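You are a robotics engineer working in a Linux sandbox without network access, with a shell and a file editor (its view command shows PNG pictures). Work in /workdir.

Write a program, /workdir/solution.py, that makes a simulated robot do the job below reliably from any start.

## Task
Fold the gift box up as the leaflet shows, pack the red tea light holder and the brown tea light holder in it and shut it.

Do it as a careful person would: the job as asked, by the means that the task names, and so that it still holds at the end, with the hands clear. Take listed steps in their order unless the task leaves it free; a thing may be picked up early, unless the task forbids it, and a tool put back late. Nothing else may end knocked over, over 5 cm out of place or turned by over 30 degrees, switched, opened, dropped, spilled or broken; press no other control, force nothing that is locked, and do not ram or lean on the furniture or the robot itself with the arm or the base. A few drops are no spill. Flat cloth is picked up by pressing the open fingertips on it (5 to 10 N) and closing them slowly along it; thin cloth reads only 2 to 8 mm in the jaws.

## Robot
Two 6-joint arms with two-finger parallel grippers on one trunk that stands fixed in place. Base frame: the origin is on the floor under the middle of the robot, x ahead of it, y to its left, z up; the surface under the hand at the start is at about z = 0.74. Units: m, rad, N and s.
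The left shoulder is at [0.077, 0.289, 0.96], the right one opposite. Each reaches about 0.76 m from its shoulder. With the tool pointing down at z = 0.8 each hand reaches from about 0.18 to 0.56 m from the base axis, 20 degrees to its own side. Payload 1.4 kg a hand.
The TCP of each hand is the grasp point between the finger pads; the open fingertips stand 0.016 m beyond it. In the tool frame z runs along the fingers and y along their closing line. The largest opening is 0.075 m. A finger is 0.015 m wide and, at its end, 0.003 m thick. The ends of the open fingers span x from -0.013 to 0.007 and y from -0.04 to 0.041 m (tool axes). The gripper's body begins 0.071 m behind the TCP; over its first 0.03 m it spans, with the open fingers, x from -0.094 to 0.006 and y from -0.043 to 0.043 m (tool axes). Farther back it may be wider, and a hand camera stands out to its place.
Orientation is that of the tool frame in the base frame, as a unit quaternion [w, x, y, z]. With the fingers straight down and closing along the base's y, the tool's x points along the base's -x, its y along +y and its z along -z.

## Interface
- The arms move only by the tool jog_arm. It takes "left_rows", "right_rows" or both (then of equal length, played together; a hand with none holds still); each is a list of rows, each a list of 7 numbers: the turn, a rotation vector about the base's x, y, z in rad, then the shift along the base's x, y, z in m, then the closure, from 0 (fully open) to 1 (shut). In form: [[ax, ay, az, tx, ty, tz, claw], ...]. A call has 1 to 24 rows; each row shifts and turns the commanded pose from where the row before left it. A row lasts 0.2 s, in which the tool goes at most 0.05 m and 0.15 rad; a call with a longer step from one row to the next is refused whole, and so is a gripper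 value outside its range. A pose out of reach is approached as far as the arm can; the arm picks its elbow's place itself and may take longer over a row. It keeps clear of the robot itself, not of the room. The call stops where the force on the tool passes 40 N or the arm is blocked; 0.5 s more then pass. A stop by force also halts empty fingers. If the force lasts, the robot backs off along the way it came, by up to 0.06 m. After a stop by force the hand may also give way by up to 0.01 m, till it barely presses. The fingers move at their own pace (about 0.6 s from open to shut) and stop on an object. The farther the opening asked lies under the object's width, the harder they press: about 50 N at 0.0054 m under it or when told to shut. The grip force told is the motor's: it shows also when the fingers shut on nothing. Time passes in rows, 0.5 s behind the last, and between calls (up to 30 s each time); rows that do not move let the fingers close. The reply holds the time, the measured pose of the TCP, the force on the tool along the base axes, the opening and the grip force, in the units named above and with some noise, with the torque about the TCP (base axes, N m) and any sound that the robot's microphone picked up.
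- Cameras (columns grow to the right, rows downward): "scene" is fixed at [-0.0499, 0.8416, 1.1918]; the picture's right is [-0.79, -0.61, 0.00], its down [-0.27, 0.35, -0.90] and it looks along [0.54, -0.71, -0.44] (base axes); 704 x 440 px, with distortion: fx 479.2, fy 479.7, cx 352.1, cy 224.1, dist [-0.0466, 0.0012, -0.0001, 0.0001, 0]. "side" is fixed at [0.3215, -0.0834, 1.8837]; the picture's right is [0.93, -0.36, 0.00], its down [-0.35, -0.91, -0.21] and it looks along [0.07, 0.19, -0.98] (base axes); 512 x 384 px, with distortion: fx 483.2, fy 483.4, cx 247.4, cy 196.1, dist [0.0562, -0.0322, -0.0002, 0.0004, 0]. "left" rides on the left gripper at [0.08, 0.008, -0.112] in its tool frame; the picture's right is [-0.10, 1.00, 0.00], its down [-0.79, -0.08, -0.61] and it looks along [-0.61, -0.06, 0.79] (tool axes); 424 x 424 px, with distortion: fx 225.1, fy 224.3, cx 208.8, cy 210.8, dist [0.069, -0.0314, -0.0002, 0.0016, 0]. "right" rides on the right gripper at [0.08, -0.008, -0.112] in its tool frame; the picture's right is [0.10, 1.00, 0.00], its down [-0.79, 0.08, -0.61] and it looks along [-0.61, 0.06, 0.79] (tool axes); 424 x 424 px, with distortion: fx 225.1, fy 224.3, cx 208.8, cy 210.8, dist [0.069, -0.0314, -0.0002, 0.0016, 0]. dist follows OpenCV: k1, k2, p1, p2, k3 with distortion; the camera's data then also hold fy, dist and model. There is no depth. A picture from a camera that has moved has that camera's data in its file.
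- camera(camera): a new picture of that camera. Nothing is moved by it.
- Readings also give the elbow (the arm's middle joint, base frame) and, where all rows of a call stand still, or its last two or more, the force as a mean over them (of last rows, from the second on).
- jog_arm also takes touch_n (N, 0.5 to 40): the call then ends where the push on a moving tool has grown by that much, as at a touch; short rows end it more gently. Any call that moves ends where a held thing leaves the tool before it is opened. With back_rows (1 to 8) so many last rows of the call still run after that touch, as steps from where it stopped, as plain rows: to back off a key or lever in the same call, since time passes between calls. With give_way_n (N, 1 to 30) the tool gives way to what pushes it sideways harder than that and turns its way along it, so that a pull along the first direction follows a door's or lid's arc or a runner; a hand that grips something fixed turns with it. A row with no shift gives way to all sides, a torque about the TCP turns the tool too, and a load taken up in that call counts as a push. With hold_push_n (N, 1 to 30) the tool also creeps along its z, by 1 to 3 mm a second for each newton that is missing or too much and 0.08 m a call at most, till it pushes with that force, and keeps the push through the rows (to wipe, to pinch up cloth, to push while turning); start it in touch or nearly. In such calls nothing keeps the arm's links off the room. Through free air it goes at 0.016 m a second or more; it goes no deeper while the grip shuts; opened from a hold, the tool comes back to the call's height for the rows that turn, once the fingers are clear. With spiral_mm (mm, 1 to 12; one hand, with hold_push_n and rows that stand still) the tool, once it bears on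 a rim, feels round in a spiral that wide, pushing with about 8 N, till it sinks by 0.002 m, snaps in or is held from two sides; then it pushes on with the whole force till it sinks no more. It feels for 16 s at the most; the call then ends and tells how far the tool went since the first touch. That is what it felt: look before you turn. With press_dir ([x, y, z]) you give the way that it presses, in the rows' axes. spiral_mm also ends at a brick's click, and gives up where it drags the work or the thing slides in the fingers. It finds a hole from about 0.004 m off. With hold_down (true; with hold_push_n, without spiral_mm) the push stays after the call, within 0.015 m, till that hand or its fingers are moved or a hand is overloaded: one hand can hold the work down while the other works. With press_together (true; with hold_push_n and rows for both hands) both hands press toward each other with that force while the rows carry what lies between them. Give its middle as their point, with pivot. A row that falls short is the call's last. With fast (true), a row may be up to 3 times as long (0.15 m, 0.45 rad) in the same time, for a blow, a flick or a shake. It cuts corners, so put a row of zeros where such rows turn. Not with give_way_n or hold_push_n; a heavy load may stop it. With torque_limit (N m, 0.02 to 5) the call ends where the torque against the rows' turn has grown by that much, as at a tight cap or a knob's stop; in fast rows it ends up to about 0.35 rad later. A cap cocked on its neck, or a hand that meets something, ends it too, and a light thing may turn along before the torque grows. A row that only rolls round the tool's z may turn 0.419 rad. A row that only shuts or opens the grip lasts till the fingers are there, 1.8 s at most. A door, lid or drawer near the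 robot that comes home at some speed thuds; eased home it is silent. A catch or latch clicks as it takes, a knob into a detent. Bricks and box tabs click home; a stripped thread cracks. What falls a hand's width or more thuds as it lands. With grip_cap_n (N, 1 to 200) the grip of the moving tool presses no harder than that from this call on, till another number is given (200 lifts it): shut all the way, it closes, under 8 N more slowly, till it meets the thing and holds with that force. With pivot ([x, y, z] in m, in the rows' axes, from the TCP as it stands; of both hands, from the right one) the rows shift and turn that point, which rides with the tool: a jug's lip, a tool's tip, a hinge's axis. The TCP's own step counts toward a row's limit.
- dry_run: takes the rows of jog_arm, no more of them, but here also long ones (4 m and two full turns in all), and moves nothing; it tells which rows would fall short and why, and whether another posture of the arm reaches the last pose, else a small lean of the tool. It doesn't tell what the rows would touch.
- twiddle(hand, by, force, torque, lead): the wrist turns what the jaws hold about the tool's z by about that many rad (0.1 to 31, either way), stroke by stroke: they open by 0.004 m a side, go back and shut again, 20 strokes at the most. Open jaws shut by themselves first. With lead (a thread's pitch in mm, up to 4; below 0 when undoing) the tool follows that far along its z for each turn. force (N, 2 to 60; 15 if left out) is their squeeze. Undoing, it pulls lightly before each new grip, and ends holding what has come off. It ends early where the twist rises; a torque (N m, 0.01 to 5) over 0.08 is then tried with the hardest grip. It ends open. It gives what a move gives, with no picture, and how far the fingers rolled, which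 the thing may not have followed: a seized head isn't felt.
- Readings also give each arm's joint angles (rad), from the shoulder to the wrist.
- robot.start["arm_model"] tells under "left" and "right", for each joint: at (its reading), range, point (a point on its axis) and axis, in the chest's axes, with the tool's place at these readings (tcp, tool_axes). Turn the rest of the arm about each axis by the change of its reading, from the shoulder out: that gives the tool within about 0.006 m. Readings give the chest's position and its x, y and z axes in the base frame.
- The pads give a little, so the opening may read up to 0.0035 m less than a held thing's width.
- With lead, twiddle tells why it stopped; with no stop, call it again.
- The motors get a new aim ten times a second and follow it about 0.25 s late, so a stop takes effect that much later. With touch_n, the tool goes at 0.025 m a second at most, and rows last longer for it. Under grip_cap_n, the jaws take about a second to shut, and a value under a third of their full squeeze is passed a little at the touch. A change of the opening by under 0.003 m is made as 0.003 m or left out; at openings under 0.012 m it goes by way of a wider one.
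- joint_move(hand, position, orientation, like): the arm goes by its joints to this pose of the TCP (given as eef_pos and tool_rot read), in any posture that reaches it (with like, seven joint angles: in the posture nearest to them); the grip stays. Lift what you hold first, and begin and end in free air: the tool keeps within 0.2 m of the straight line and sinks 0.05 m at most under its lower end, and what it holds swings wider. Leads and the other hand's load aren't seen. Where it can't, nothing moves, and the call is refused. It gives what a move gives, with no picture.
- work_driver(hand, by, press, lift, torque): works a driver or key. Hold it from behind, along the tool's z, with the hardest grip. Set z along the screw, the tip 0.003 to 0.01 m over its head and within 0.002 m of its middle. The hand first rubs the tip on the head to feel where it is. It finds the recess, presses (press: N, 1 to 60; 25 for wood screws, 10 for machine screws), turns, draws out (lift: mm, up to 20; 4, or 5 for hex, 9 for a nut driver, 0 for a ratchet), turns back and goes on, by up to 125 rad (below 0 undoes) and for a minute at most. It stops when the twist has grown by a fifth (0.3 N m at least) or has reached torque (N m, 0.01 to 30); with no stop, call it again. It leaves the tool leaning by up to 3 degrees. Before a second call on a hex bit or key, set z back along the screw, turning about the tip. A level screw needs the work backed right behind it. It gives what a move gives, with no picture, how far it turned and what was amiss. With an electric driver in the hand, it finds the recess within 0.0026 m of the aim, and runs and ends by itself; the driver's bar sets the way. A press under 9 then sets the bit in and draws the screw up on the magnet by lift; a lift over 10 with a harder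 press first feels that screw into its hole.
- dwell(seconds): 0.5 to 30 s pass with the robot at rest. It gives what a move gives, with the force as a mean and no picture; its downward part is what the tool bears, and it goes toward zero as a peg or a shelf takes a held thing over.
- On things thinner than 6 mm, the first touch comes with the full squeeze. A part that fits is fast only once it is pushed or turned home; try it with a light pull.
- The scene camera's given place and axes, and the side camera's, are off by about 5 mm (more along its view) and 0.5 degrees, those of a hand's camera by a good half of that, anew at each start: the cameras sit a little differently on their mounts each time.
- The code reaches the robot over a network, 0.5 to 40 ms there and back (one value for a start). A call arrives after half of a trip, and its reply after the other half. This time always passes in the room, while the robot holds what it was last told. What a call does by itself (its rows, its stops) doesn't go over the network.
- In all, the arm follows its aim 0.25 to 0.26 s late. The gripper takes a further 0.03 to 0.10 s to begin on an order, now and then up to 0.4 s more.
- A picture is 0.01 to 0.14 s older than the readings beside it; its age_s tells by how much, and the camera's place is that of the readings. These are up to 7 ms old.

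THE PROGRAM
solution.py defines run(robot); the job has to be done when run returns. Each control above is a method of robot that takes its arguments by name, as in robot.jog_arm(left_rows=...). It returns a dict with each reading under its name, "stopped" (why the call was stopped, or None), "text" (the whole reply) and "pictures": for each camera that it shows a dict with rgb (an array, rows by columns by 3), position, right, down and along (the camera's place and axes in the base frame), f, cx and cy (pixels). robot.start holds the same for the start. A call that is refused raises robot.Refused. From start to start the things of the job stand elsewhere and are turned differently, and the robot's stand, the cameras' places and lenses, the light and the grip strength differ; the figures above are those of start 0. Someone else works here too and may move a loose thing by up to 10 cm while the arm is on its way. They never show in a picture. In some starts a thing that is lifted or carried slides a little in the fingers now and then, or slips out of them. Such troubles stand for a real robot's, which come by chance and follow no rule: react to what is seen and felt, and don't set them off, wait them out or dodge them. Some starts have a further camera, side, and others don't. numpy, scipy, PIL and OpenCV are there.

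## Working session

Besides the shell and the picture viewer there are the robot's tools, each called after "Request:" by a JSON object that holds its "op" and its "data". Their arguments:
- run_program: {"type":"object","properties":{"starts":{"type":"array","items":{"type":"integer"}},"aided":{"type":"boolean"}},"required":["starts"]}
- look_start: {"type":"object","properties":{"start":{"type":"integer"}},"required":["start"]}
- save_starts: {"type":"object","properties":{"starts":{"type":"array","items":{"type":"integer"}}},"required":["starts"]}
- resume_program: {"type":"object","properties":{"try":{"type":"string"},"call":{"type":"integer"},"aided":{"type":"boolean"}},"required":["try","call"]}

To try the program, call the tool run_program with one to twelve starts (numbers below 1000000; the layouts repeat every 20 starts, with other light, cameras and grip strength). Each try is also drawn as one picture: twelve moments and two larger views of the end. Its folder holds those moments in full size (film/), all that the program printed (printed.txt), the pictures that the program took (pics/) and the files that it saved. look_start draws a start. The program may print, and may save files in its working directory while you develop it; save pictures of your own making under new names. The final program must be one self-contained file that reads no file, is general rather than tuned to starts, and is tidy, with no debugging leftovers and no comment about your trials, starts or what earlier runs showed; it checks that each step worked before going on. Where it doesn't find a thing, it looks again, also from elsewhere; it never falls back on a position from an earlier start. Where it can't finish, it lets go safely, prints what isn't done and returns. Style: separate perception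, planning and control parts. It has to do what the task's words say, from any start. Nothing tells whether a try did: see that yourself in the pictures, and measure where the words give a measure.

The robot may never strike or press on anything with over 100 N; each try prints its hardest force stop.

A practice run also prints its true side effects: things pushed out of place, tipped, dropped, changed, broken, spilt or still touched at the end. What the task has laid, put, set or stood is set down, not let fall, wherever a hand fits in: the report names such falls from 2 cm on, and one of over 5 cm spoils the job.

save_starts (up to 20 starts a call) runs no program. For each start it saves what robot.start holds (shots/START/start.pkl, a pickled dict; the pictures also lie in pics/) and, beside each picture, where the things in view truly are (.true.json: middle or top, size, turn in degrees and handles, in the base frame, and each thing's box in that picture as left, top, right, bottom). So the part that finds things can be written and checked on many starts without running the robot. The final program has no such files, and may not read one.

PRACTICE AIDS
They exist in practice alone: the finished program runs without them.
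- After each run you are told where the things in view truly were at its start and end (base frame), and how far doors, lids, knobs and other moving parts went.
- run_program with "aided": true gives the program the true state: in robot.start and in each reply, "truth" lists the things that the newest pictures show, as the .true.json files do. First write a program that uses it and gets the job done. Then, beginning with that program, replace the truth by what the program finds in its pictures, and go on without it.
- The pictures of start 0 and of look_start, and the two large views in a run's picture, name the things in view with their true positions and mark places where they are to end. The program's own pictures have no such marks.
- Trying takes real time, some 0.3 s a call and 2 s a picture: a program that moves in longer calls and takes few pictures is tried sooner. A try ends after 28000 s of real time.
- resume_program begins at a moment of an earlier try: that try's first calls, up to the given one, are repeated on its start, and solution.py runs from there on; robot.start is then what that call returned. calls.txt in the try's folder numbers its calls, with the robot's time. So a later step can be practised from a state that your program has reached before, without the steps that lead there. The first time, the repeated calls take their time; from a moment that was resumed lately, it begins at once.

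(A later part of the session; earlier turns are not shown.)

```bash
cd /workdir; ls; wc -l src/*.py; ls runs | tail -20
```

```text
dev
final_a.py
final_b.py
final_c.py
final_d.py
pics
runs
shots
solution.py
src
src_050
src_067
src_068
src_069
src_087
src_099
src_102
src_103
src_112
start0
tools
view
   220 src/10_geometry.py
   124 src/20_box.py
   552 src/30_tracker.py
   113 src/40_scene.py
   781 src/50_planning.py
   243 src/60_control.py
   769 src/70_job.py
  2802 total
113_start153
113_start154
113_start155
113_start156
113_start157
113_start158
113_start159
113_start160
113_start161
113_start162
113_start163
114_start160
114_start161
114_start180
114_start181
115_start160
116_start160
117_start160
118_start160
119_start160
```

```bash
cd /workdir; cat src/70_job.py
```

```text
# ======================================================================================
# The job
# ======================================================================================

def rest_angle(reached, held):
    """Where a crease comes to rest after having been bent to an angle and held there for a while."""
    return reached - (10 + 0.4 * reached) * (0.76 + 0.26 * np.exp(-held / 15))


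# Angles, each with its spread, at which panels stand when the box is in a certain state.
FRONT_CREASED = {"front wall": (13, 3), "wall top": (65, 3), "inner wall": (6, 3)}
FRONT_LOCKED = {"front wall": (89, 1.5), "wall top": (88, 1.5), "inner wall": (91, 1.5), "near side": (89, 2),
                "far side": (89, 2), "near front ear": (88, 3), "far front ear": (88, 3)}
FRONT_SPRUNG = {"front wall": (52, 5), "wall top": (54, 3), "inner wall": (55, 8)}
BACK_RAISED = {"back wall": (43, 3), "lid": (6, 3)}
LID_BENT = {"back wall": (0, 1.5), "lid": (33, 4)}
FLAP_INSIDE = {"lid": (83, 5), "flap": (90, 3)}
FLAP_OUTSIDE = {"lid": (85, 3), "flap": (35, 7)}
LID_SHUT = {"back wall": (88, 2), "lid": (91, 3), "flap": (89, 2)}
LID_AJAR = {"back wall": (87, 2), "lid": (79, 3), "flap": (89, 4)}
LID_SPRUNG = [{"back wall": (wall, 3), "lid": (lid, 7), "flap": (50, 14)}
              for wall, lid in ((43, 6), (45, 18), (47, 28), (43, 42), (50, 44), (52, 52), (55, 59))]


class Job:
    """The steps of the job, each repeated until the cameras bear it out."""

    def __init__(self, robot):
        self.body = Body(robot)
        self.tracker, self.planner, self.room = self.body.tracker, self.body.planner, self.body.planner.room
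        self.holders = {}
        self.eyes = []
        self.guesses = [{}]
        self.rolled = self.lowered = False

    # ---- keeping track ---------------------------------------------------------------

    def survey(self):
        """Find the blank, the holders and all else on the table, and learn the arms' reading errors."""
        body, tracker, views = self.body, self.tracker, []
        for side, way in (("right", -1), ("left", 1)):
            for x, y in ((250, 60), (480, 60), (480, 340), (250, 420), (380, 540)):
                with suppress(Halted):
                    views.append(body.view_of((x, way * y, TABLE), [side]))
        for view in views:
            body.place_view(view)
        if not tracker.discover(views):
            raise Unfinished("the blank was not found")
        for view in views:
            body.place_view(view)
        seen = [holder for view in views for holder in find_holders(view, np.array([400, -50, TABLE]), 400)]
        for holder in sorted(seen, key=lambda holder: holder.clarity):
            self.holders[holder.colour] = holder
        self.room.survey(views, tracker.panel_poses(), list(self.holders.values()))
        note("survey", *map(len, body.mount_shifts.values()), self.room.front, *[holder.foot for holder in self.holders.values()])

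    def glance(self, side):
        """Bring the estimate up to date from a hand's camera; tells whether the box was recognised."""
        return self.tracker.observe(self.body.view(side))

    def look(self, side):
        """As glance, but halts unless the box is seen about where it was."""
        before, view = self.tracker.box, self.body.view(side)
        if not self.tracker.observe(view) and overlap(view, self.tracker.panel_poses()) < 0.92:
            raise Halted("the box was not recognised")
        if np.linalg.norm(self.tracker.box[:3, 3] - before[:3, 3]) > 20:
            raise Halted("the box has moved")

    def find_box(self):
        """Search for the box from above, from one place after another, and see which guess at its state holds."""
        tracker = self.tracker
        tracker.loosen(40, 12, [name for name in BLANK.names[1:] if tracker.angle(name) > 5], 3)
        for shift in ((0, 0, 0), (60, -60, 0), (-60, 60, 0), (60, 90, 0), (-60, -90, 0)):
            with suppress(Halted):
                view = self.body.view_of(tracker.box[:3, 3] + shift, distances=(380, 430, 330))
                if tracker.observe_either(view, self.guesses, search=130):
                    self.guesses, self.eyes = [{}], []
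                    return
            tracker.loosen(0, 0, BLANK.names[1:], 4)
        raise Unfinished("the box was lost from sight")

    def inspect(self, *names):
        """Look at some panels from a place that suits them."""
        body = self.body
        plan = inspection_plan(self.planner, names, body.lenses, {side: body.pose(side) for side in SIDES}, self.eyes)
        if plan.side is None:
            raise Halted("no place to look from")
        body.park(other(plan.side))
        body.travel(plan.side, plan.work.aims[0])
        self.eyes.append(place(plan.work.aims[0].pose, CAMERA))
        if not self.glance(plan.side):
            self.find_box()

    def review(self, *names):
        """Look at panels that have just been moved, from other places too if their angles stay in doubt."""
        self.eyes = []
        for _ in range(3):
            self.inspect(*names)
            if self.tracker.doubt(names[0]) < 3:
                break

    def measure(self, name):
        """Look at a panel from further places until the views together leave no doubt about its angle."""
        for _ in range(3):
            if name in self.tracker.unsure:
                self.inspect(name)
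        return self.tracker.angle(name)

    def persist(self, done, attempt, tries):
        """Repeat an attempt until it is done, starting afresh after any hitch."""
        self.planner.missed = {side: [] for side in SIDES}
        for left in range(tries, -1, -1):
            try:
                if done():
                    return
                if left:
                    attempt()
            except Halted as hitch:
                note("HITCH", hitch)
                for side in SIDES:
                    self.body.let_go(side)
                self.tracker.doubt_more()
                self.find_box()
        raise Unfinished(f"{tries} attempts have failed")

    def check_grip(self, side):
        if not 1.2 < self.body.opening(side) < 14:
            raise Halted("the jaws missed the card")

    # ---- making room -----------------------------------------------------------------

    def site(self, name):
        return BLANK.crease_frame(self.tracker.panel_poses(), name)

    def slide(self, motion, plan):
        """Take the box by a wall and slide it over the table."""
        body, tracker, side, pinch = self.body, self.tracker, plan.side, plan.work.choice
        goal = motion @ tracker.box
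        note("slide", side, pinch, goal[:2, 3], np.degrees(np.arctan2(goal[1, 0], goal[0, 0])), plan.merit)
        body.park(other(side))
        body.travel(side, plan.work.aims[0])
        self.look(side)
        body.settle(side, pinch.aim(tracker, 34).raised(35))
        body.settle(side, pinch.aim(tracker, 34), 8)
        held, motion = pinch.aim(tracker, 0), goal @ inverse(tracker.box)
        free = pinch.aim(tracker, 34).moved(motion)
        body.move(side, [held] * 6, grip=30)
        self.check_grip(side)
        aims = [held.raised(2).moved(part) for part in part_way(tracker.box, motion, np.linspace(0, 1, 9))]
        tracker.expect_box(goal, 6, 4)
        body.move(side, aims, 14)
        body.glide(side, [free, free, free, free.raised(60)], 12)
        self.review("floor")

    def clear_way(self, ways, to_beat):
        """Carry holders aside if a step would then have more room; tells whether one was in the way."""
        planner, cleared = self.planner, False
        self.room.furnish([])
        roomy = planner.choose(*ways()).merit > max(to_beat, 0.5)
        move = (np.eye(4),) if roomy else relocation(planner, *ways(), to_beat)
        for holder in self.loose_holders() if move else ():
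            if distances_from_box(self.tracker, [holder.foot], move[0])[0] < 50:
                self.room.furnish(self.others(holder.colour))
                spots = [(foot, max(110 - apart, 0) / 200 + np.linalg.norm(foot - holder.foot) / 1500)
                         for foot, apart in table_spots(planner, move[0])]
                plan = carry_plan(planner, holder.foot, sorted(spots, key=lambda spot: spot[1])[:40])
                if plan.side:
                    self.carry_holder(holder.colour, plan)
                    self.find_holder(holder.colour)
                    cleared = True
        self.room.furnish(self.loose_holders())
        return cleared

    def arrange(self, ways, ample=0.5):
        """Plan a step, after making more room for it if need be: by sliding the box, or by moving holders."""
        plan = self.planner.choose(*ways())
        for _ in range(4):
            if plan.merit >= ample:
                break
            move = relocation(self.planner, *ways(), max(plan.merit + 0.15, -1))
            best = move[1].merit if move else plan.merit
            if best >= ample or not self.clear_way(ways, max(best + 0.2, -1)):
                if not move:
                    break
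                self.slide(*move)
            plan = self.planner.choose(*ways())
        if plan.side is None:
            raise Unfinished("the arms have no room")
        note("plan", plan.side, plan.merit, plan.work.choice, plan.help and (plan.help.choice or place(inverse(self.tracker.box) @ plan.help.aims[1].pose, Z * TIP_Z)))
        return plan

    def pin(self, side, option):
        """Press the blank onto the table with one hand's shut fingers."""
        body, before = self.body, self.tracker.box
        body.travel(side, option.aims[0])
        self.look(side)
        aim = option.aims[1].moved(self.tracker.box @ inverse(before))
        body.settle(side, aim.raised(10))
        body.move(side, [replace(aim, force=-3 * Z)], 5)
        body.move(side, [aim], 9)

    def take_up(self, plan):
        """Pin the blank down with the helping hand and bring the working one into place."""
        self.pin(other(plan.side), plan.help)
        self.body.travel(plan.side, plan.work.aims[0], make_way=False)
        self.look(plan.side)

    def unpin(self, side):
        self.body.glide(side, [self.body.here(side).raised(25)], 12)

    # ---- folding with one hand -------------------------------------------------------

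    def bend(self, name):
        return self.tracker.angle(name) + self.tracker.angle("inner wall") * (name == "wall top")

    def stroke(self, side, name, stroke, goal, hold):
        """Swing a panel towards an angle with one hand and let it go again; tells how far it went, if it did."""
        body, tracker, site, start = self.body, self.tracker, self.site(name), self.bend(name)
        inset, roll, angle, held = stroke.inset(start), stroke.first_roll(start), start, 0
        steep, press = start > stroke.STEEP, stroke.press
        touch = stroke.aim(site, inset, roll, OPEN, 3)
        try:
            body.glide(side, [stroke.aim(site, inset - 10, roll, OPEN).raised(h) for h in (60, 15)])
            body.settle(side, touch.raised(10))
            body.move(side, [touch], 5)
            body.move(side, [stroke.aim(site, inset, roll, OPEN, press)], 9)
            body.move(side, [stroke.aim(site, inset, roll, stroke.gap(inset, roll, start), press, 2,
                                        0 if steep else 6)], grip=16 if steep else stroke.grip)
            inset = -place(inverse(site) @ body.pose(side), fingertip(-stroke.flip, body.opening(side)))[0]
            note("grip", inset, body.opening(side))
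            aims = []
            for roll, angle in stroke.course(inset, start, goal):
                aims.append(stroke.aim(site, inset, roll, stroke.gap(inset, roll, angle), press,
                                       *((3, 1) if steep else (4, 6))))
            body.move(side, aims, 12, slips=2)
            note("top", angle, aims[-1].opening)
            held = hold if angle > goal - 1 or name == "wall top" else 12
            body.wait(held)
            body.move(side, [stroke.aim(site, inset, roll * 0.7, min(body.opening(side) + 25, OPEN), 12),
                             stroke.aim(site, inset, 0, OPEN, 8)], 12)
            body.glide(side, [stroke.aim(site, inset, 0, OPEN).raised(45)], 15)
            halted = False
        except Halted:
            body.let_go(side)
            halted = True
        tracker.expect_angle(name, max(rest_angle(angle, held), start) - start + tracker.angle(name), 10)
        ears_shoved = angle > 110 and "side" in name
        tracker.loosen(4 + 8 * halted, 1.5 + 2 * halted, moving_with(name)[1:], 14 if ears_shoved else 1.5)
        self.review(name)
        return None if halted else angle

    def fold_up(self, name, low, goal, hold=25, step=7):
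        """Crease a panel, by bending it towards a goal, until it rests at `low` degrees or more."""
        body, plan, setbacks, press = self.body, Plan(), [], 20

        def attempt():
            nonlocal goal, low, plan, press
            if plan.merit < 0.5 or not self.planner.still_fits(plan, name):
                plan = self.arrange(lambda: (stroke_options(self.planner, name, setbacks, press), None))
            body.park(other(plan.side))
            body.travel(plan.side, plan.work.choice.key_aims(self.site(name))[0])
            self.look(plan.side)
            start = self.bend(name)
            bending = (goal, hold) if start > 48 or goal < 60 else (min(goal, 125), 3)
            reached = self.stroke(plan.side, name, plan.work.choice, *bending)
            if reached and reached > goal - 1:
                goal += np.clip((low + 2 - self.bend(name)) / 0.7, 0, step)
                low -= 0.7 * (start > low - 6)
            elif self.bend(name) < start + (0.5 if reached else 5):
                setbacks.append(plan.work.choice)
                plan, press = Plan(), 20 if reached else max(press - 2, 16)

        def done():
            if self.bend(name) >= low - 4:
                self.measure(name)
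            return self.bend(name) >= low

        self.persist(done, attempt, 28)

    def press_top(self):
        """Press the wall top flat for a while, so that it comes to rest lower."""
        body, spots = self.body, [(x, -140, abs(x) / 500) for x in (-40, 0, 40)]
        plan = self.arrange(lambda: (pin_options(self.planner, spots, 23, touched=moving_with("wall top")), None))
        body.park(other(plan.side))
        self.pin(plan.side, plan.work)
        note("flat")
        body.wait(25)
        self.unpin(plan.side)
        self.tracker.loosen(1, 0.5, ["wall top"], 8)
        self.review("wall top")

    def open_gap(self):
        """Bend the wall top enough for a finger to get under the inner wall, yet so that the ears pass over it."""
        self.fold_up("wall top", 9.5, 41, 20, 2)
        with suppress(Unfinished):
            self.persist(lambda: self.bend("wall top") < 18, self.press_top, 1)

    # ---- folding with both hands -----------------------------------------------------
< truncated lines 301-455 >
...NT_SPRUNG]
            self.roll_over(plan.side, plan.work.choice)
            self.unpin(other(plan.side))
        else:
            self.crease_top(plan.side, plan.work.choice)
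        self.find_box()

    def front_stands(self):
        return self.bend("wall top") > 165 and self.tracker.angle("front wall") > 80

    def front_locked(self):
        return self.body.clicks and self.front_stands()

    def elevation(self):
        return self.tracker.angle("back wall") + self.tracker.angle("lid")

    def back_raised(self):
        return self.tracker.angle("back wall") > 25 and self.elevation() > 38

    def lift_lid(self, side, swing):
        body, tracker, start, rest = self.body, self.tracker, self.elevation(), 14
        body.settle(side, swing.lifting(tracker, start, 26).backed(32))
        body.settle(side, swing.lifting(tracker, start, 26), 8)
        body.move(side, [swing.lifting(tracker, start, 0)] * 6, grip=30)
        self.check_grip(side)
        up, down = ([swing.lifting(tracker, a, 0) for a in np.linspace(*ends)]
                    for ends in ((start, swing.LIFT, 8), (swing.LIFT, rest, 5)))
        free = swing.lifting(tracker, rest, 45)
        tracker.expect_angle("back wall", rest, 5)
        tracker.expect_angle("lid", 0, 3)
        body.move(side, up, 12)
        body.wait(4)
        note("lifted")
        body.move(side, down, 12)
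        body.glide(side, [free, free, free, Aim(free.backed(50).pose, OPEN)], 12)
        self.look(side)

    def push_lid_up(self, side, swing):
        body, tracker = self.body, self.tracker
        aims = swing.pushing(self.site("back wall"), self.elevation())
        body.glide(side, [aims[0].raised(75)])
        body.settle(side, aims[0], 12)
        self.guesses = [BACK_RAISED, LID_BENT, {}]
        tracker.loosen(2, 1, ["back wall"], 15)
        body.move(side, aims[1:], 10)
        note("pushed")
        body.wait(12)
        back = rotate(tracker.box[:3, :3], Y)
        body.glide(side, [aims[-1].moved(frame(origin=back * 175 - Z * 15)),
                          aims[-1].moved(frame(origin=back * 200 + Z * 50))], 14)

    def raise_back(self):
        tracker, planner = self.tracker, self.planner
        for name in ("near back ear", "far back ear"):
            self.fold_ear(name)
        spots = [(x, y, abs(y + 20) / 300) for x in (-35, 0, 35) for y in (-35, -22, -10)]
        plan = self.arrange(lambda: (swing_options(planner), planner.rate_card_room(
            pin_options(planner, spots, 20, (0, 11, 22, 34)), poses=posed(tracker, back_wall=90, lid=14))), 0.3)
        self.take_up(plan)
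        if self.elevation() < 9:
            self.lift_lid(plan.side, plan.work.choice)
        if self.elevation() >= 9:
            self.push_lid_up(plan.side, plan.work.choice)
        self.unpin(other(plan.side))
        self.find_box()

    # ---- packing ---------------------------------------------------------------------

    def in_box(self, holder):
        x, y, _ = place(inverse(self.tracker.box), holder.foot)
        return abs(x) < 60 and abs(y) < 55

    def spot_holder(self, colour, view, reach):
        """Bring a holder's place up to date from a view; tells whether it is seen there."""
        near = self.holders[colour].foot if colour in self.holders else np.array([400, -100, TABLE])
        seen = [holder for holder in find_holders(view, near, reach) if holder.colour == colour]
        if seen:
            self.holders[colour] = min(seen, key=lambda holder: np.linalg.norm(holder.foot - near))
        return bool(seen)

    def find_holder(self, colour):
        """Look for a holder where it last was, then all over the table."""
        last = [self.holders[colour].foot] if colour in self.holders else []
        for target in last + [self.tracker.box[:3, 3]] + list(product((270, 500), (-150, -350, 100, 350), [TABLE])):
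            with suppress(Halted):
                if self.spot_holder(colour, self.body.view_of(target, distances=(330, 380, 430)), 400):
                    return
        raise Unfinished(f"the {colour} tea light holder was not found")

    def others(self, colour):
        return [holder for holder in self.holders.values() if holder.colour != colour]

    def loose_holders(self):
        return [holder for holder in self.holders.values() if not self.in_box(holder)]

    def carry_holder(self, colour, plan):
        """Pick a holder up and set it down as planned."""
        body, side, pick, put = self.body, plan.side, plan.work.choice, plan.help.choice
        note("carry", side, plan.merit, pick, put)
        body.park(other(side))
        box = self.tracker.box
        if self.in_box(Holder(colour, put.foot, 0)):
            body.travel(side, put.above(OPEN))
            self.look(side)
            put.foot = place(self.tracker.box @ inverse(box), put.foot)
        body.travel(side, pick.above(OPEN))
        for height, leeway in ((pick.HOVER, 30), (35, 10)):
            body.settle(side, pick.above(OPEN, height))
            if not self.spot_holder(colour, body.view(side), 110) and height == pick.HOVER:
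                return
            note("holder", self.holders[colour].foot - pick.foot)
            if np.linalg.norm(self.holders[colour].foot - pick.foot) > leeway:
                return body.glide(side, [pick.above(OPEN)])
            pick.foot = self.holders[colour].foot
        body.settle(side, pick.above(OPEN, 25))
        body.move(side, [pick.aim(OPEN, 3)], 6)
        note("down")
        body.move(side, [pick.aim(40, 1)] * 6, grip=30)
        note("gripped")
        if not 2 * HOLDER_RADIUS - 6 < body.opening(side) < 2 * HOLDER_RADIUS + 3:
            return body.let_go(side)
        body.glide(side, [pick.above(40)], 15)
        body.travel(side, put.above(40), make_way=False)
        body.settle(side, put.above(40, 60))
        body.settle(side, put.above(40, 12), 12)
        body.move(side, [put.aim(40, 4)], 5)
        note("set")
        self.holders[colour].foot = put.foot
        body.glide(side, [put.aim(put.LOOSE, 2)] * 3 + [put.above(put.LOOSE)], 12)

    def packing_plan(self, colour):
        """How to take a holder into the box, or else to a place from which that is easier."""
        planner, foot = self.planner, self.holders[colour].foot
        inside = box_spots(self.tracker, self.others(colour))
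        plan = carry_plan(planner, foot, inside)
        if plan.merit >= 0.3:
            return plan
        onward = [(spot, 1 - carry_plan(planner, spot, inside[::3]).merit) for spot, _ in table_spots(planner)[:40:4]]
        relay = carry_plan(planner, foot, [spot for spot in onward if spot[1] < 1])
        return relay if relay.merit > plan.merit + 0.1 else plan

    def pack(self, colour):
        def attempt():
            for slack, enough in ((0, -0.3), (5, -0.3), (10, -np.inf)):
                self.room.furnish(self.others(colour), slack)
                plan = self.packing_plan(colour)
                if plan.merit > enough:
                    return self.carry_holder(colour, plan)
            raise Unfinished(f"the {colour} tea light holder is out of reach")

        def done():
            self.find_holder(colour)
            self.room.furnish(self.loose_holders())
            return self.in_box(self.holders[colour])

        self.persist(done, attempt, 7)

    # ---- shutting --------------------------------------------------------------------

    def gape(self):
        return 180 - self.elevation()

    def flap_caught(self):
        """Whether the flap's tip has come down on or behind the front wall."""
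        return self.gape() < 19 and self.tracker.angle("flap") > 70

    def lower_lid(self, plan, level):
        """Swing the lid down until it gapes by no more than `level`."""
        body, tracker = self.body, self.tracker
        rear, front, straddle, tuck = plan.side, other(plan.side), plan.work.choice, plan.help.choice
        body.park(rear)
        body.travel(front, plan.help.aims[0])
        self.look(front)
        site = self.site("back wall")
        body.settle(front, tuck.stop(site, 0, 10), 10)
        body.move(front, [tuck.stop(site)])
        body.travel(rear, straddle.behind(site, tracker), make_way=False)
        self.look(rear)
        site = self.site("back wall")
        course = straddle.course(site, tracker)
        tracker.expect_angle("back wall", 60, 10)
        tracker.expect_angle("lid", 50, 15)
        for aim in course:
            body.move_together({front: [tuck.stop(site, 2)], rear: [aim]}, 10)
            both("gape")
            if body.lag(rear) > 35:
                raise Halted("the lid does not come down")
        body.wait(8)
        backing = straddle.on_lid(site, level, 2, 0.0)
        body.move(rear, [replace(backing, opening=backing.opening - 6)] * 3)
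        both("backed")
        body.glide(front, [body.here(front).backed(25), tuck.clear(site)], 12)
        tracker.expect_angle("back wall", 88, 2)
        tracker.expect_angle("lid", 91 - level, 5)
        tracker.loosen(4, 1.5, ["flap"], 2)
        self.glance(front)

    def trim_gape(self, plan):
        """Raise or lower the hand on the lid until the flap stands just above the front wall."""
        body, tracker, rear = self.body, self.tracker, plan.side
        for _ in range(3):
            if abs(self.gape() - Tuck.GAPE) < 2.5:
                return
            lift = np.clip(Tuck.GAPE - self.gape(), -10, 10)
            body.move(rear, [body.holding[rear].moved(frame(origin=Z * lift))] * 2)
            both("trimmed", lift)
            tracker.expect_angle("lid", tracker.angle("lid") - lift, 3)
            tracker.loosen(1, 0.3, ["back wall"], 1)
            self.glance(other(rear))
        if abs(self.gape() - Tuck.GAPE) > 7:
            raise Halted("the lid does not follow the hand")

    def tuck_flap(self, plan, angle):
        """Push the flap in to an angle, then draw the finger back slowly so that the lid sinks after it."""
        body, tracker, rear, front, tuck = self.body, self.tracker, plan.side, other(plan.side), plan.help.choice
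        site, gape = self.site("back wall"), self.gape()
        hold, level = replace(body.here(rear), point=plan.work.aims[-1].point), max(gape - 1, 16)
        body.glide(front, [tuck.clear(site)], 12)
        body.settle(front, tuck.on_flap(site, level + 1, 60, 0, 6), 8)
        for bend in (70, 85, 100, angle, angle):
            body.servo({rear: hold, front: tuck.on_flap(site, level, bend)}, 6)
            both("push", gape, bend)
        for share, back_off in [*product((0.3, 0.6, 0.9), [0]), *product([1], (0, 0, 2.5, 5, 7.5, 10, 13))]:
            body.servo({rear: hold.raised(-share * (gape - 6)),
                        front: tuck.on_flap(site, level - share * (level - 16), angle - 5 * share, 0, back_off)}, 11)
            both("down", share, back_off)
        body.glide(front, [body.here(front).backed(12), tuck.clear(site)], 8)
        tracker.loosen(4, 1.5, ["back wall"], 2)
        tracker.expect_angles(FLAP_INSIDE)
        self.glance(front)

    def press_lid(self, plan):
        """Press the lid home, unless its flap lies outside the box and would be flattened."""
        body, rear, front, tuck = self.body, plan.side, other(plan.side), plan.help.choice
        site = self.site("back wall")
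        body.glide(front, [tuck.on_lid(site, 65)], 12)
        if self.gape() > 1:
            self.tracker.observe_either(body.view(front), [FLAP_INSIDE, FLAP_OUTSIDE], search=0)
            if self.tracker.angle("flap") < 60:
                raise Halted("the flap has slid down outside the front wall")
        body.glide(front, [tuck.on_lid(site, 30)], 12)
        for height in (15, 5, 1, 1):
            body.servo({front: tuck.on_lid(site, height)}, 10)
            both("press", height)
        free = Aim(body.pose(rear), OPEN)
        body.glide(rear, [free, free, free.raised(70)])
        body.wait(15)
        both("held")
        body.glide(front, [body.here(front).raised(50)], 12)

    def shut(self):
        plan = self.arrange(lambda: (straddle_options(self.planner), tuck_options(self.planner)))
        self.lowered, self.guesses = True, [{}, LID_AJAR, *LID_SPRUNG]
        self.lower_lid(plan, min(self.gape(), Tuck.GAPE))
        if not self.flap_caught():
            self.trim_gape(plan)
        for angle in (112, 116, 120):
            self.tuck_flap(plan, angle)
            if self.gape() < 10:
                break
        self.press_lid(plan)

    def lid_shut(self):
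        """Look whether the lid lies flat on the box; while a holder shows from above, it certainly does not."""
        if not self.lowered:
            return False
        for side in SIDES:
            self.body.park(side)
        middle = self.tracker.box[:3, 3]
        covered = not find_holders(self.body.view_of(middle, distances=(330, 380, 430)), middle, 90)
        self.guesses = LID_SPRUNG + [LID_SHUT, LID_AJAR] * covered
        self.find_box()
        self.tracker.loosen(0, 0, ["lid"], 5)
        self.measure("lid")
        return covered and self.gape() < 6

    def steps(self):
        """The whole job: for each step what it achieves, and the action."""
        planner, persist = self.planner, self.persist
        yield "find the blank", self.survey
        for name in sorted(("near side", "far side"), key=lambda n: -planner.choose(stroke_options(planner, n)).merit):
            yield f"fold the {name} up", partial(self.fold_up, name, 84, 148, 60)
        yield "lift the inner wall's edge off the table", self.open_gap
        for name in ("near front ear", "far front ear", "near back ear", "far back ear"):
            yield f"fold the {name} in", partial(self.fold_ear, name)
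        yield "fold the front wall up and lock it", partial(persist, self.front_locked, self.make_front, 7)
        for name in ("far wing", "near wing"):
            yield f"fold the {name} in", partial(self.fold_up, name, 91, 157)
        yield "fold the flap in", partial(self.fold_up, "flap", 58, 114, 5)
        yield "raise the back wall", partial(persist, self.back_raised, self.raise_back, 4)
        for colour in ("red", "brown"):
            yield f"pack the {colour} tea light holder", partial(self.pack, colour)
        yield "shut the lid", partial(persist, self.lid_shut, self.shut, 6)

    def withdraw(self):
        """Take both hands clear of everything."""
        for side in SIDES:
            self.body.let_go(side)
            with suppress(Halted):
                self.body.park(side)


def run(robot):
    job = Job(robot)
    steps = job.steps()
    for what, action in steps:
        try:
            action()
        except Exception as reason:     # whatever has gone wrong, the hands still have to let go
            print(f"Could not {what}: {reason}.")
            print("Also not done:", ", ".join(what for what, _ in steps) or "nothing")
            break
    else:
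        print("The box is folded, packed and shut.")
    job.withdraw()
```

```bash
cd /workdir; python3 tools/build.py; cat dev/whole.py; cp dev/whole.py solution.py; sed -n 300,458p src/70_job.py
```

```text
import sys;sys.path.insert(0,'/workdir/dev')
from harness import *
@guarded
def run(robot):
    H.cheat=False
    drive(robot)
    # ---- folding with both hands -----------------------------------------------------

    def twist(self, side, twist, hold):
        body, tracker = self.body, self.tracker
        site, start = twist.site(tracker, twist.name), tracker.angle(twist.name)
        rest = rest_angle(twist.limit, hold)
        body.settle(side, twist.aim(site, start, twist.WIDE).raised(25))
        body.settle(side, twist.aim(site, start, twist.WIDE), 8)
        body.move(side, [twist.aim(site, start, 0)] * 8, grip=15)
        note("grip")
        tracker.expect_angle(twist.name, start + 10, 25)
        self.check_grip(side)
        turning = [twist.aim(site, angle, 0) for angle in np.linspace(start, twist.limit, 16)]
        body.move(side, turning[:6], 12)
        note("begun")
        self.check_grip(side)
        tracker.expect_angle(twist.name, (start + rest) / 2, 25)
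        body.move(side, turning[6:], 12)
        note("turned", twist.limit)
        body.wait(hold)
        body.move(side, [twist.aim(site, angle, 0) for angle in np.linspace(twist.limit, rest, 6)[1:]], 12)
        tracker.expect_angle(twist.name, rest, 8)
        tracker.loosen(1, 0.5, [BLANK.panels[twist.name].parent], 2)
        free = twist.aim(site, rest, 26)
        body.glide(side, [free, free, free, free.raised(50)], 12)

    def fold_ear(self, name):
        """Crease an ear until it rests almost square; a back ear that stood out would block the back wall."""
        tracker = self.tracker
        goal, low, hold = (148, 83, 25) if "back" in name else (140, 78, 15)
        wanted = rest_angle(goal, hold)
        spots = [(x, y, abs(y) / 1200) for x in (-50, 0, 50) for y in (-105, -45, 45, 105, 180)]

        def attempt():
            nonlocal goal
            plan = self.arrange(lambda: (twist_options(self.planner, name, goal), pin_options(self.planner, spots, 9)))
            twist = plan.work.choice
            self.take_up(plan)
            self.twist(plan.side, twist, hold * (twist.limit == goal))
            self.unpin(other(plan.side))
            self.review(name)
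            if twist.limit == goal:
                goal += np.clip((wanted - tracker.angle(name)) / 0.7, 0, 12)

        def done():
            return self.measure(name) >= low

        self.persist(done, attempt, 6)

    def crease_top(self, side, fold):
        """Lift the front wall by the inner wall, clamp that together with the wall top and turn both over."""
        body, tracker, site = self.body, self.tracker, self.site("front wall")
        wall, bend = tracker.angle("front wall"), self.bend("wall top")
        clear, touching = fold.approach(site, wall, bend)
        body.settle(side, clear.backed(30))
        body.settle(side, clear, 8)
        note("start")
        for _ in range(2):
            body.servo({side: touching}, 4, 5)
        note("under")
        tracker.expect_angle("front wall", 22, 8)
        tracker.loosen(3, 1, ["wall top", "inner wall"], 6)
        for angle in np.linspace(wall, 55 if wall < 10 else fold.PINCH, 6)[1:]:
            body.servo({side: fold.lifting(site, angle, bend + 10)}, 11, 5)
        note("lifted")
        body.wait(8)
        roll = fold.clamping_roll(bend)
        for depth in (-36, -22, -8, fold.BITE, fold.BITE, fold.BITE):
            body.servo({side: fold.clamping(site, fold.PINCH, roll, 24, depth)}, 6)
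            note("in", depth)
        body.move(side, [fold.clamping(site, fold.PINCH, roll, 0, fold.BITE)] * 7, grip=50)
        note("clamped")
        self.check_grip(side)
        self.unpin(other(side))
        body.park(other(side))
        self.guesses, turning = [FRONT_CREASED, {}], fold.creasing(site, bend)
        tracker.loosen(6, 2, ["wall top"], 20)
        for _ in range(3):
            clamped = body.here(side)
            body.move(side, turning[:5], 12, slips=2)
            note("part")
            if place(inverse(site) @ body.pose(side), fingertip(0, 0.0))[2] < 31:
                break
            self.shorten_bite(side, clamped)
        body.move(side, turning[5:], 12, slips=2)
        note("turned")
        body.wait(30)
        free = fold.clamping(site, 20, 0, 30, -2)
        body.move(side, [fold.clamping(site, 20, 0, 0, -2)], 12)
        note("back")
        body.glide(side, [free, free, free, free.backed(70)], 12)

    def shorten_bite(self, side, clamped):
        """Grip anew a little farther out: jaws that reach onto the front wall merely stand it up."""
        body = self.body
        body.glide(side, [clamped], 12)
        loose = replace(body.here(side), opening=14).backed(2.5)
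        body.move(side, [loose.backed(-2.5)] * 3)
        note("loose")
        for _ in range(3):
            body.servo({side: loose}, 6)
            note("out")
        body.move(side, [replace(body.here(side), opening=0)] * 6, grip=50)
        note("clamped")
        self.check_grip(side)

    def roll_over(self, side, fold):
        """Hold the front wall up and fold the inner wall down behind the ears until its tabs click home."""
        body, tracker = self.body, self.tracker
        site, start = self.site("front wall"), tracker.angle("front wall")
        first = fold.raising(site, start, back_off=10)
        body.settle(side, first.backed(45))
        body.settle(side, first, 8)
        note("start")
        tracker.expect_angle("front wall", 45, 15)
        tracker.loosen(3, 1, ["wall top", "inner wall"], 8)
        for angle in [*np.linspace(start, 93, 7)[1:], 93]:
            body.servo({side: fold.raising(site, angle)}, 10, 4)
            note("raised", angle)
        for aim in fold.folding(site):
            body.servo({side: aim}, 11, 4, grip=12)
            note("fold")
        if place(inverse(site) @ body.pose(side), fingertip(fold.flip, body.opening(side)))[2] > 35:
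            raise Halted("the jaws have not come down over the front wall")
        for roll in (6, 6, 8, 8, 8):
            body.move(side, [fold.squeezing(site, 0, 0, 2)] * 8, grip=60, slips=3)
            middle = place(inverse(site) @ body.pose(side), fingertip(0, 0.0))[0]
            note("squeezed")
            body.move(side, [fold.squeezing(site, part * roll, 0, 12) for part in (0, 0.5, 0.5, 1, 1, 1)], slips=3)
            note("rocked")
            body.move(side, [fold.squeezing(site, roll, 16, 2 + roll)] * 4, slips=3)
            note("eased", body.clicks)
            if body.clicks >= 2:
                break
        free = fold.aim(site, (11, 8), 0, 30)
        body.glide(side, [free, free, free.raised(70)], 12)
        if tracker.observe_either(body.view(side), self.guesses, search=0) and self.front_stands():
            top = fold.pressing(site, middle, 0)
            body.settle(side, top.raised(10))
            with suppress(Halted):
                body.move(side, [fold.pressing(site, middle, press) for press in (3, 10, 16, 22, 26, 26, 26, 26, 0)], 6)
            note("pressed", body.clicks)
            body.glide(side, [top.raised(30)], 12)

    def make_front(self):
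        """Do the next pass on the front wall while the other hand pins the floor."""
        tracker, planner = self.tracker, self.planner
        wall, bend = tracker.angle("front wall"), self.bend("wall top")
        ready = self.rolled or bend >= RollOver.READY
        spots = [(x, y, y / 400) for x in (-35, 0, 35) for y in (20, 40, 58)]
        plan = self.arrange(lambda: (roll_over_options(planner, wall) if ready else crease_options(planner, wall, bend),
                                     pin_options(planner, spots, 20)))
        self.take_up(plan)
        tracker.loosen(0, 0, ["near front ear", "far front ear", "near side", "far side"], 3)
        if ready:
            self.rolled, self.guesses = True, [FRONT_LOCKED, FRONT_SPRUNG]
            self.roll_over(plan.side, plan.work.choice)
            self.unpin(other(plan.side))
        else:
```

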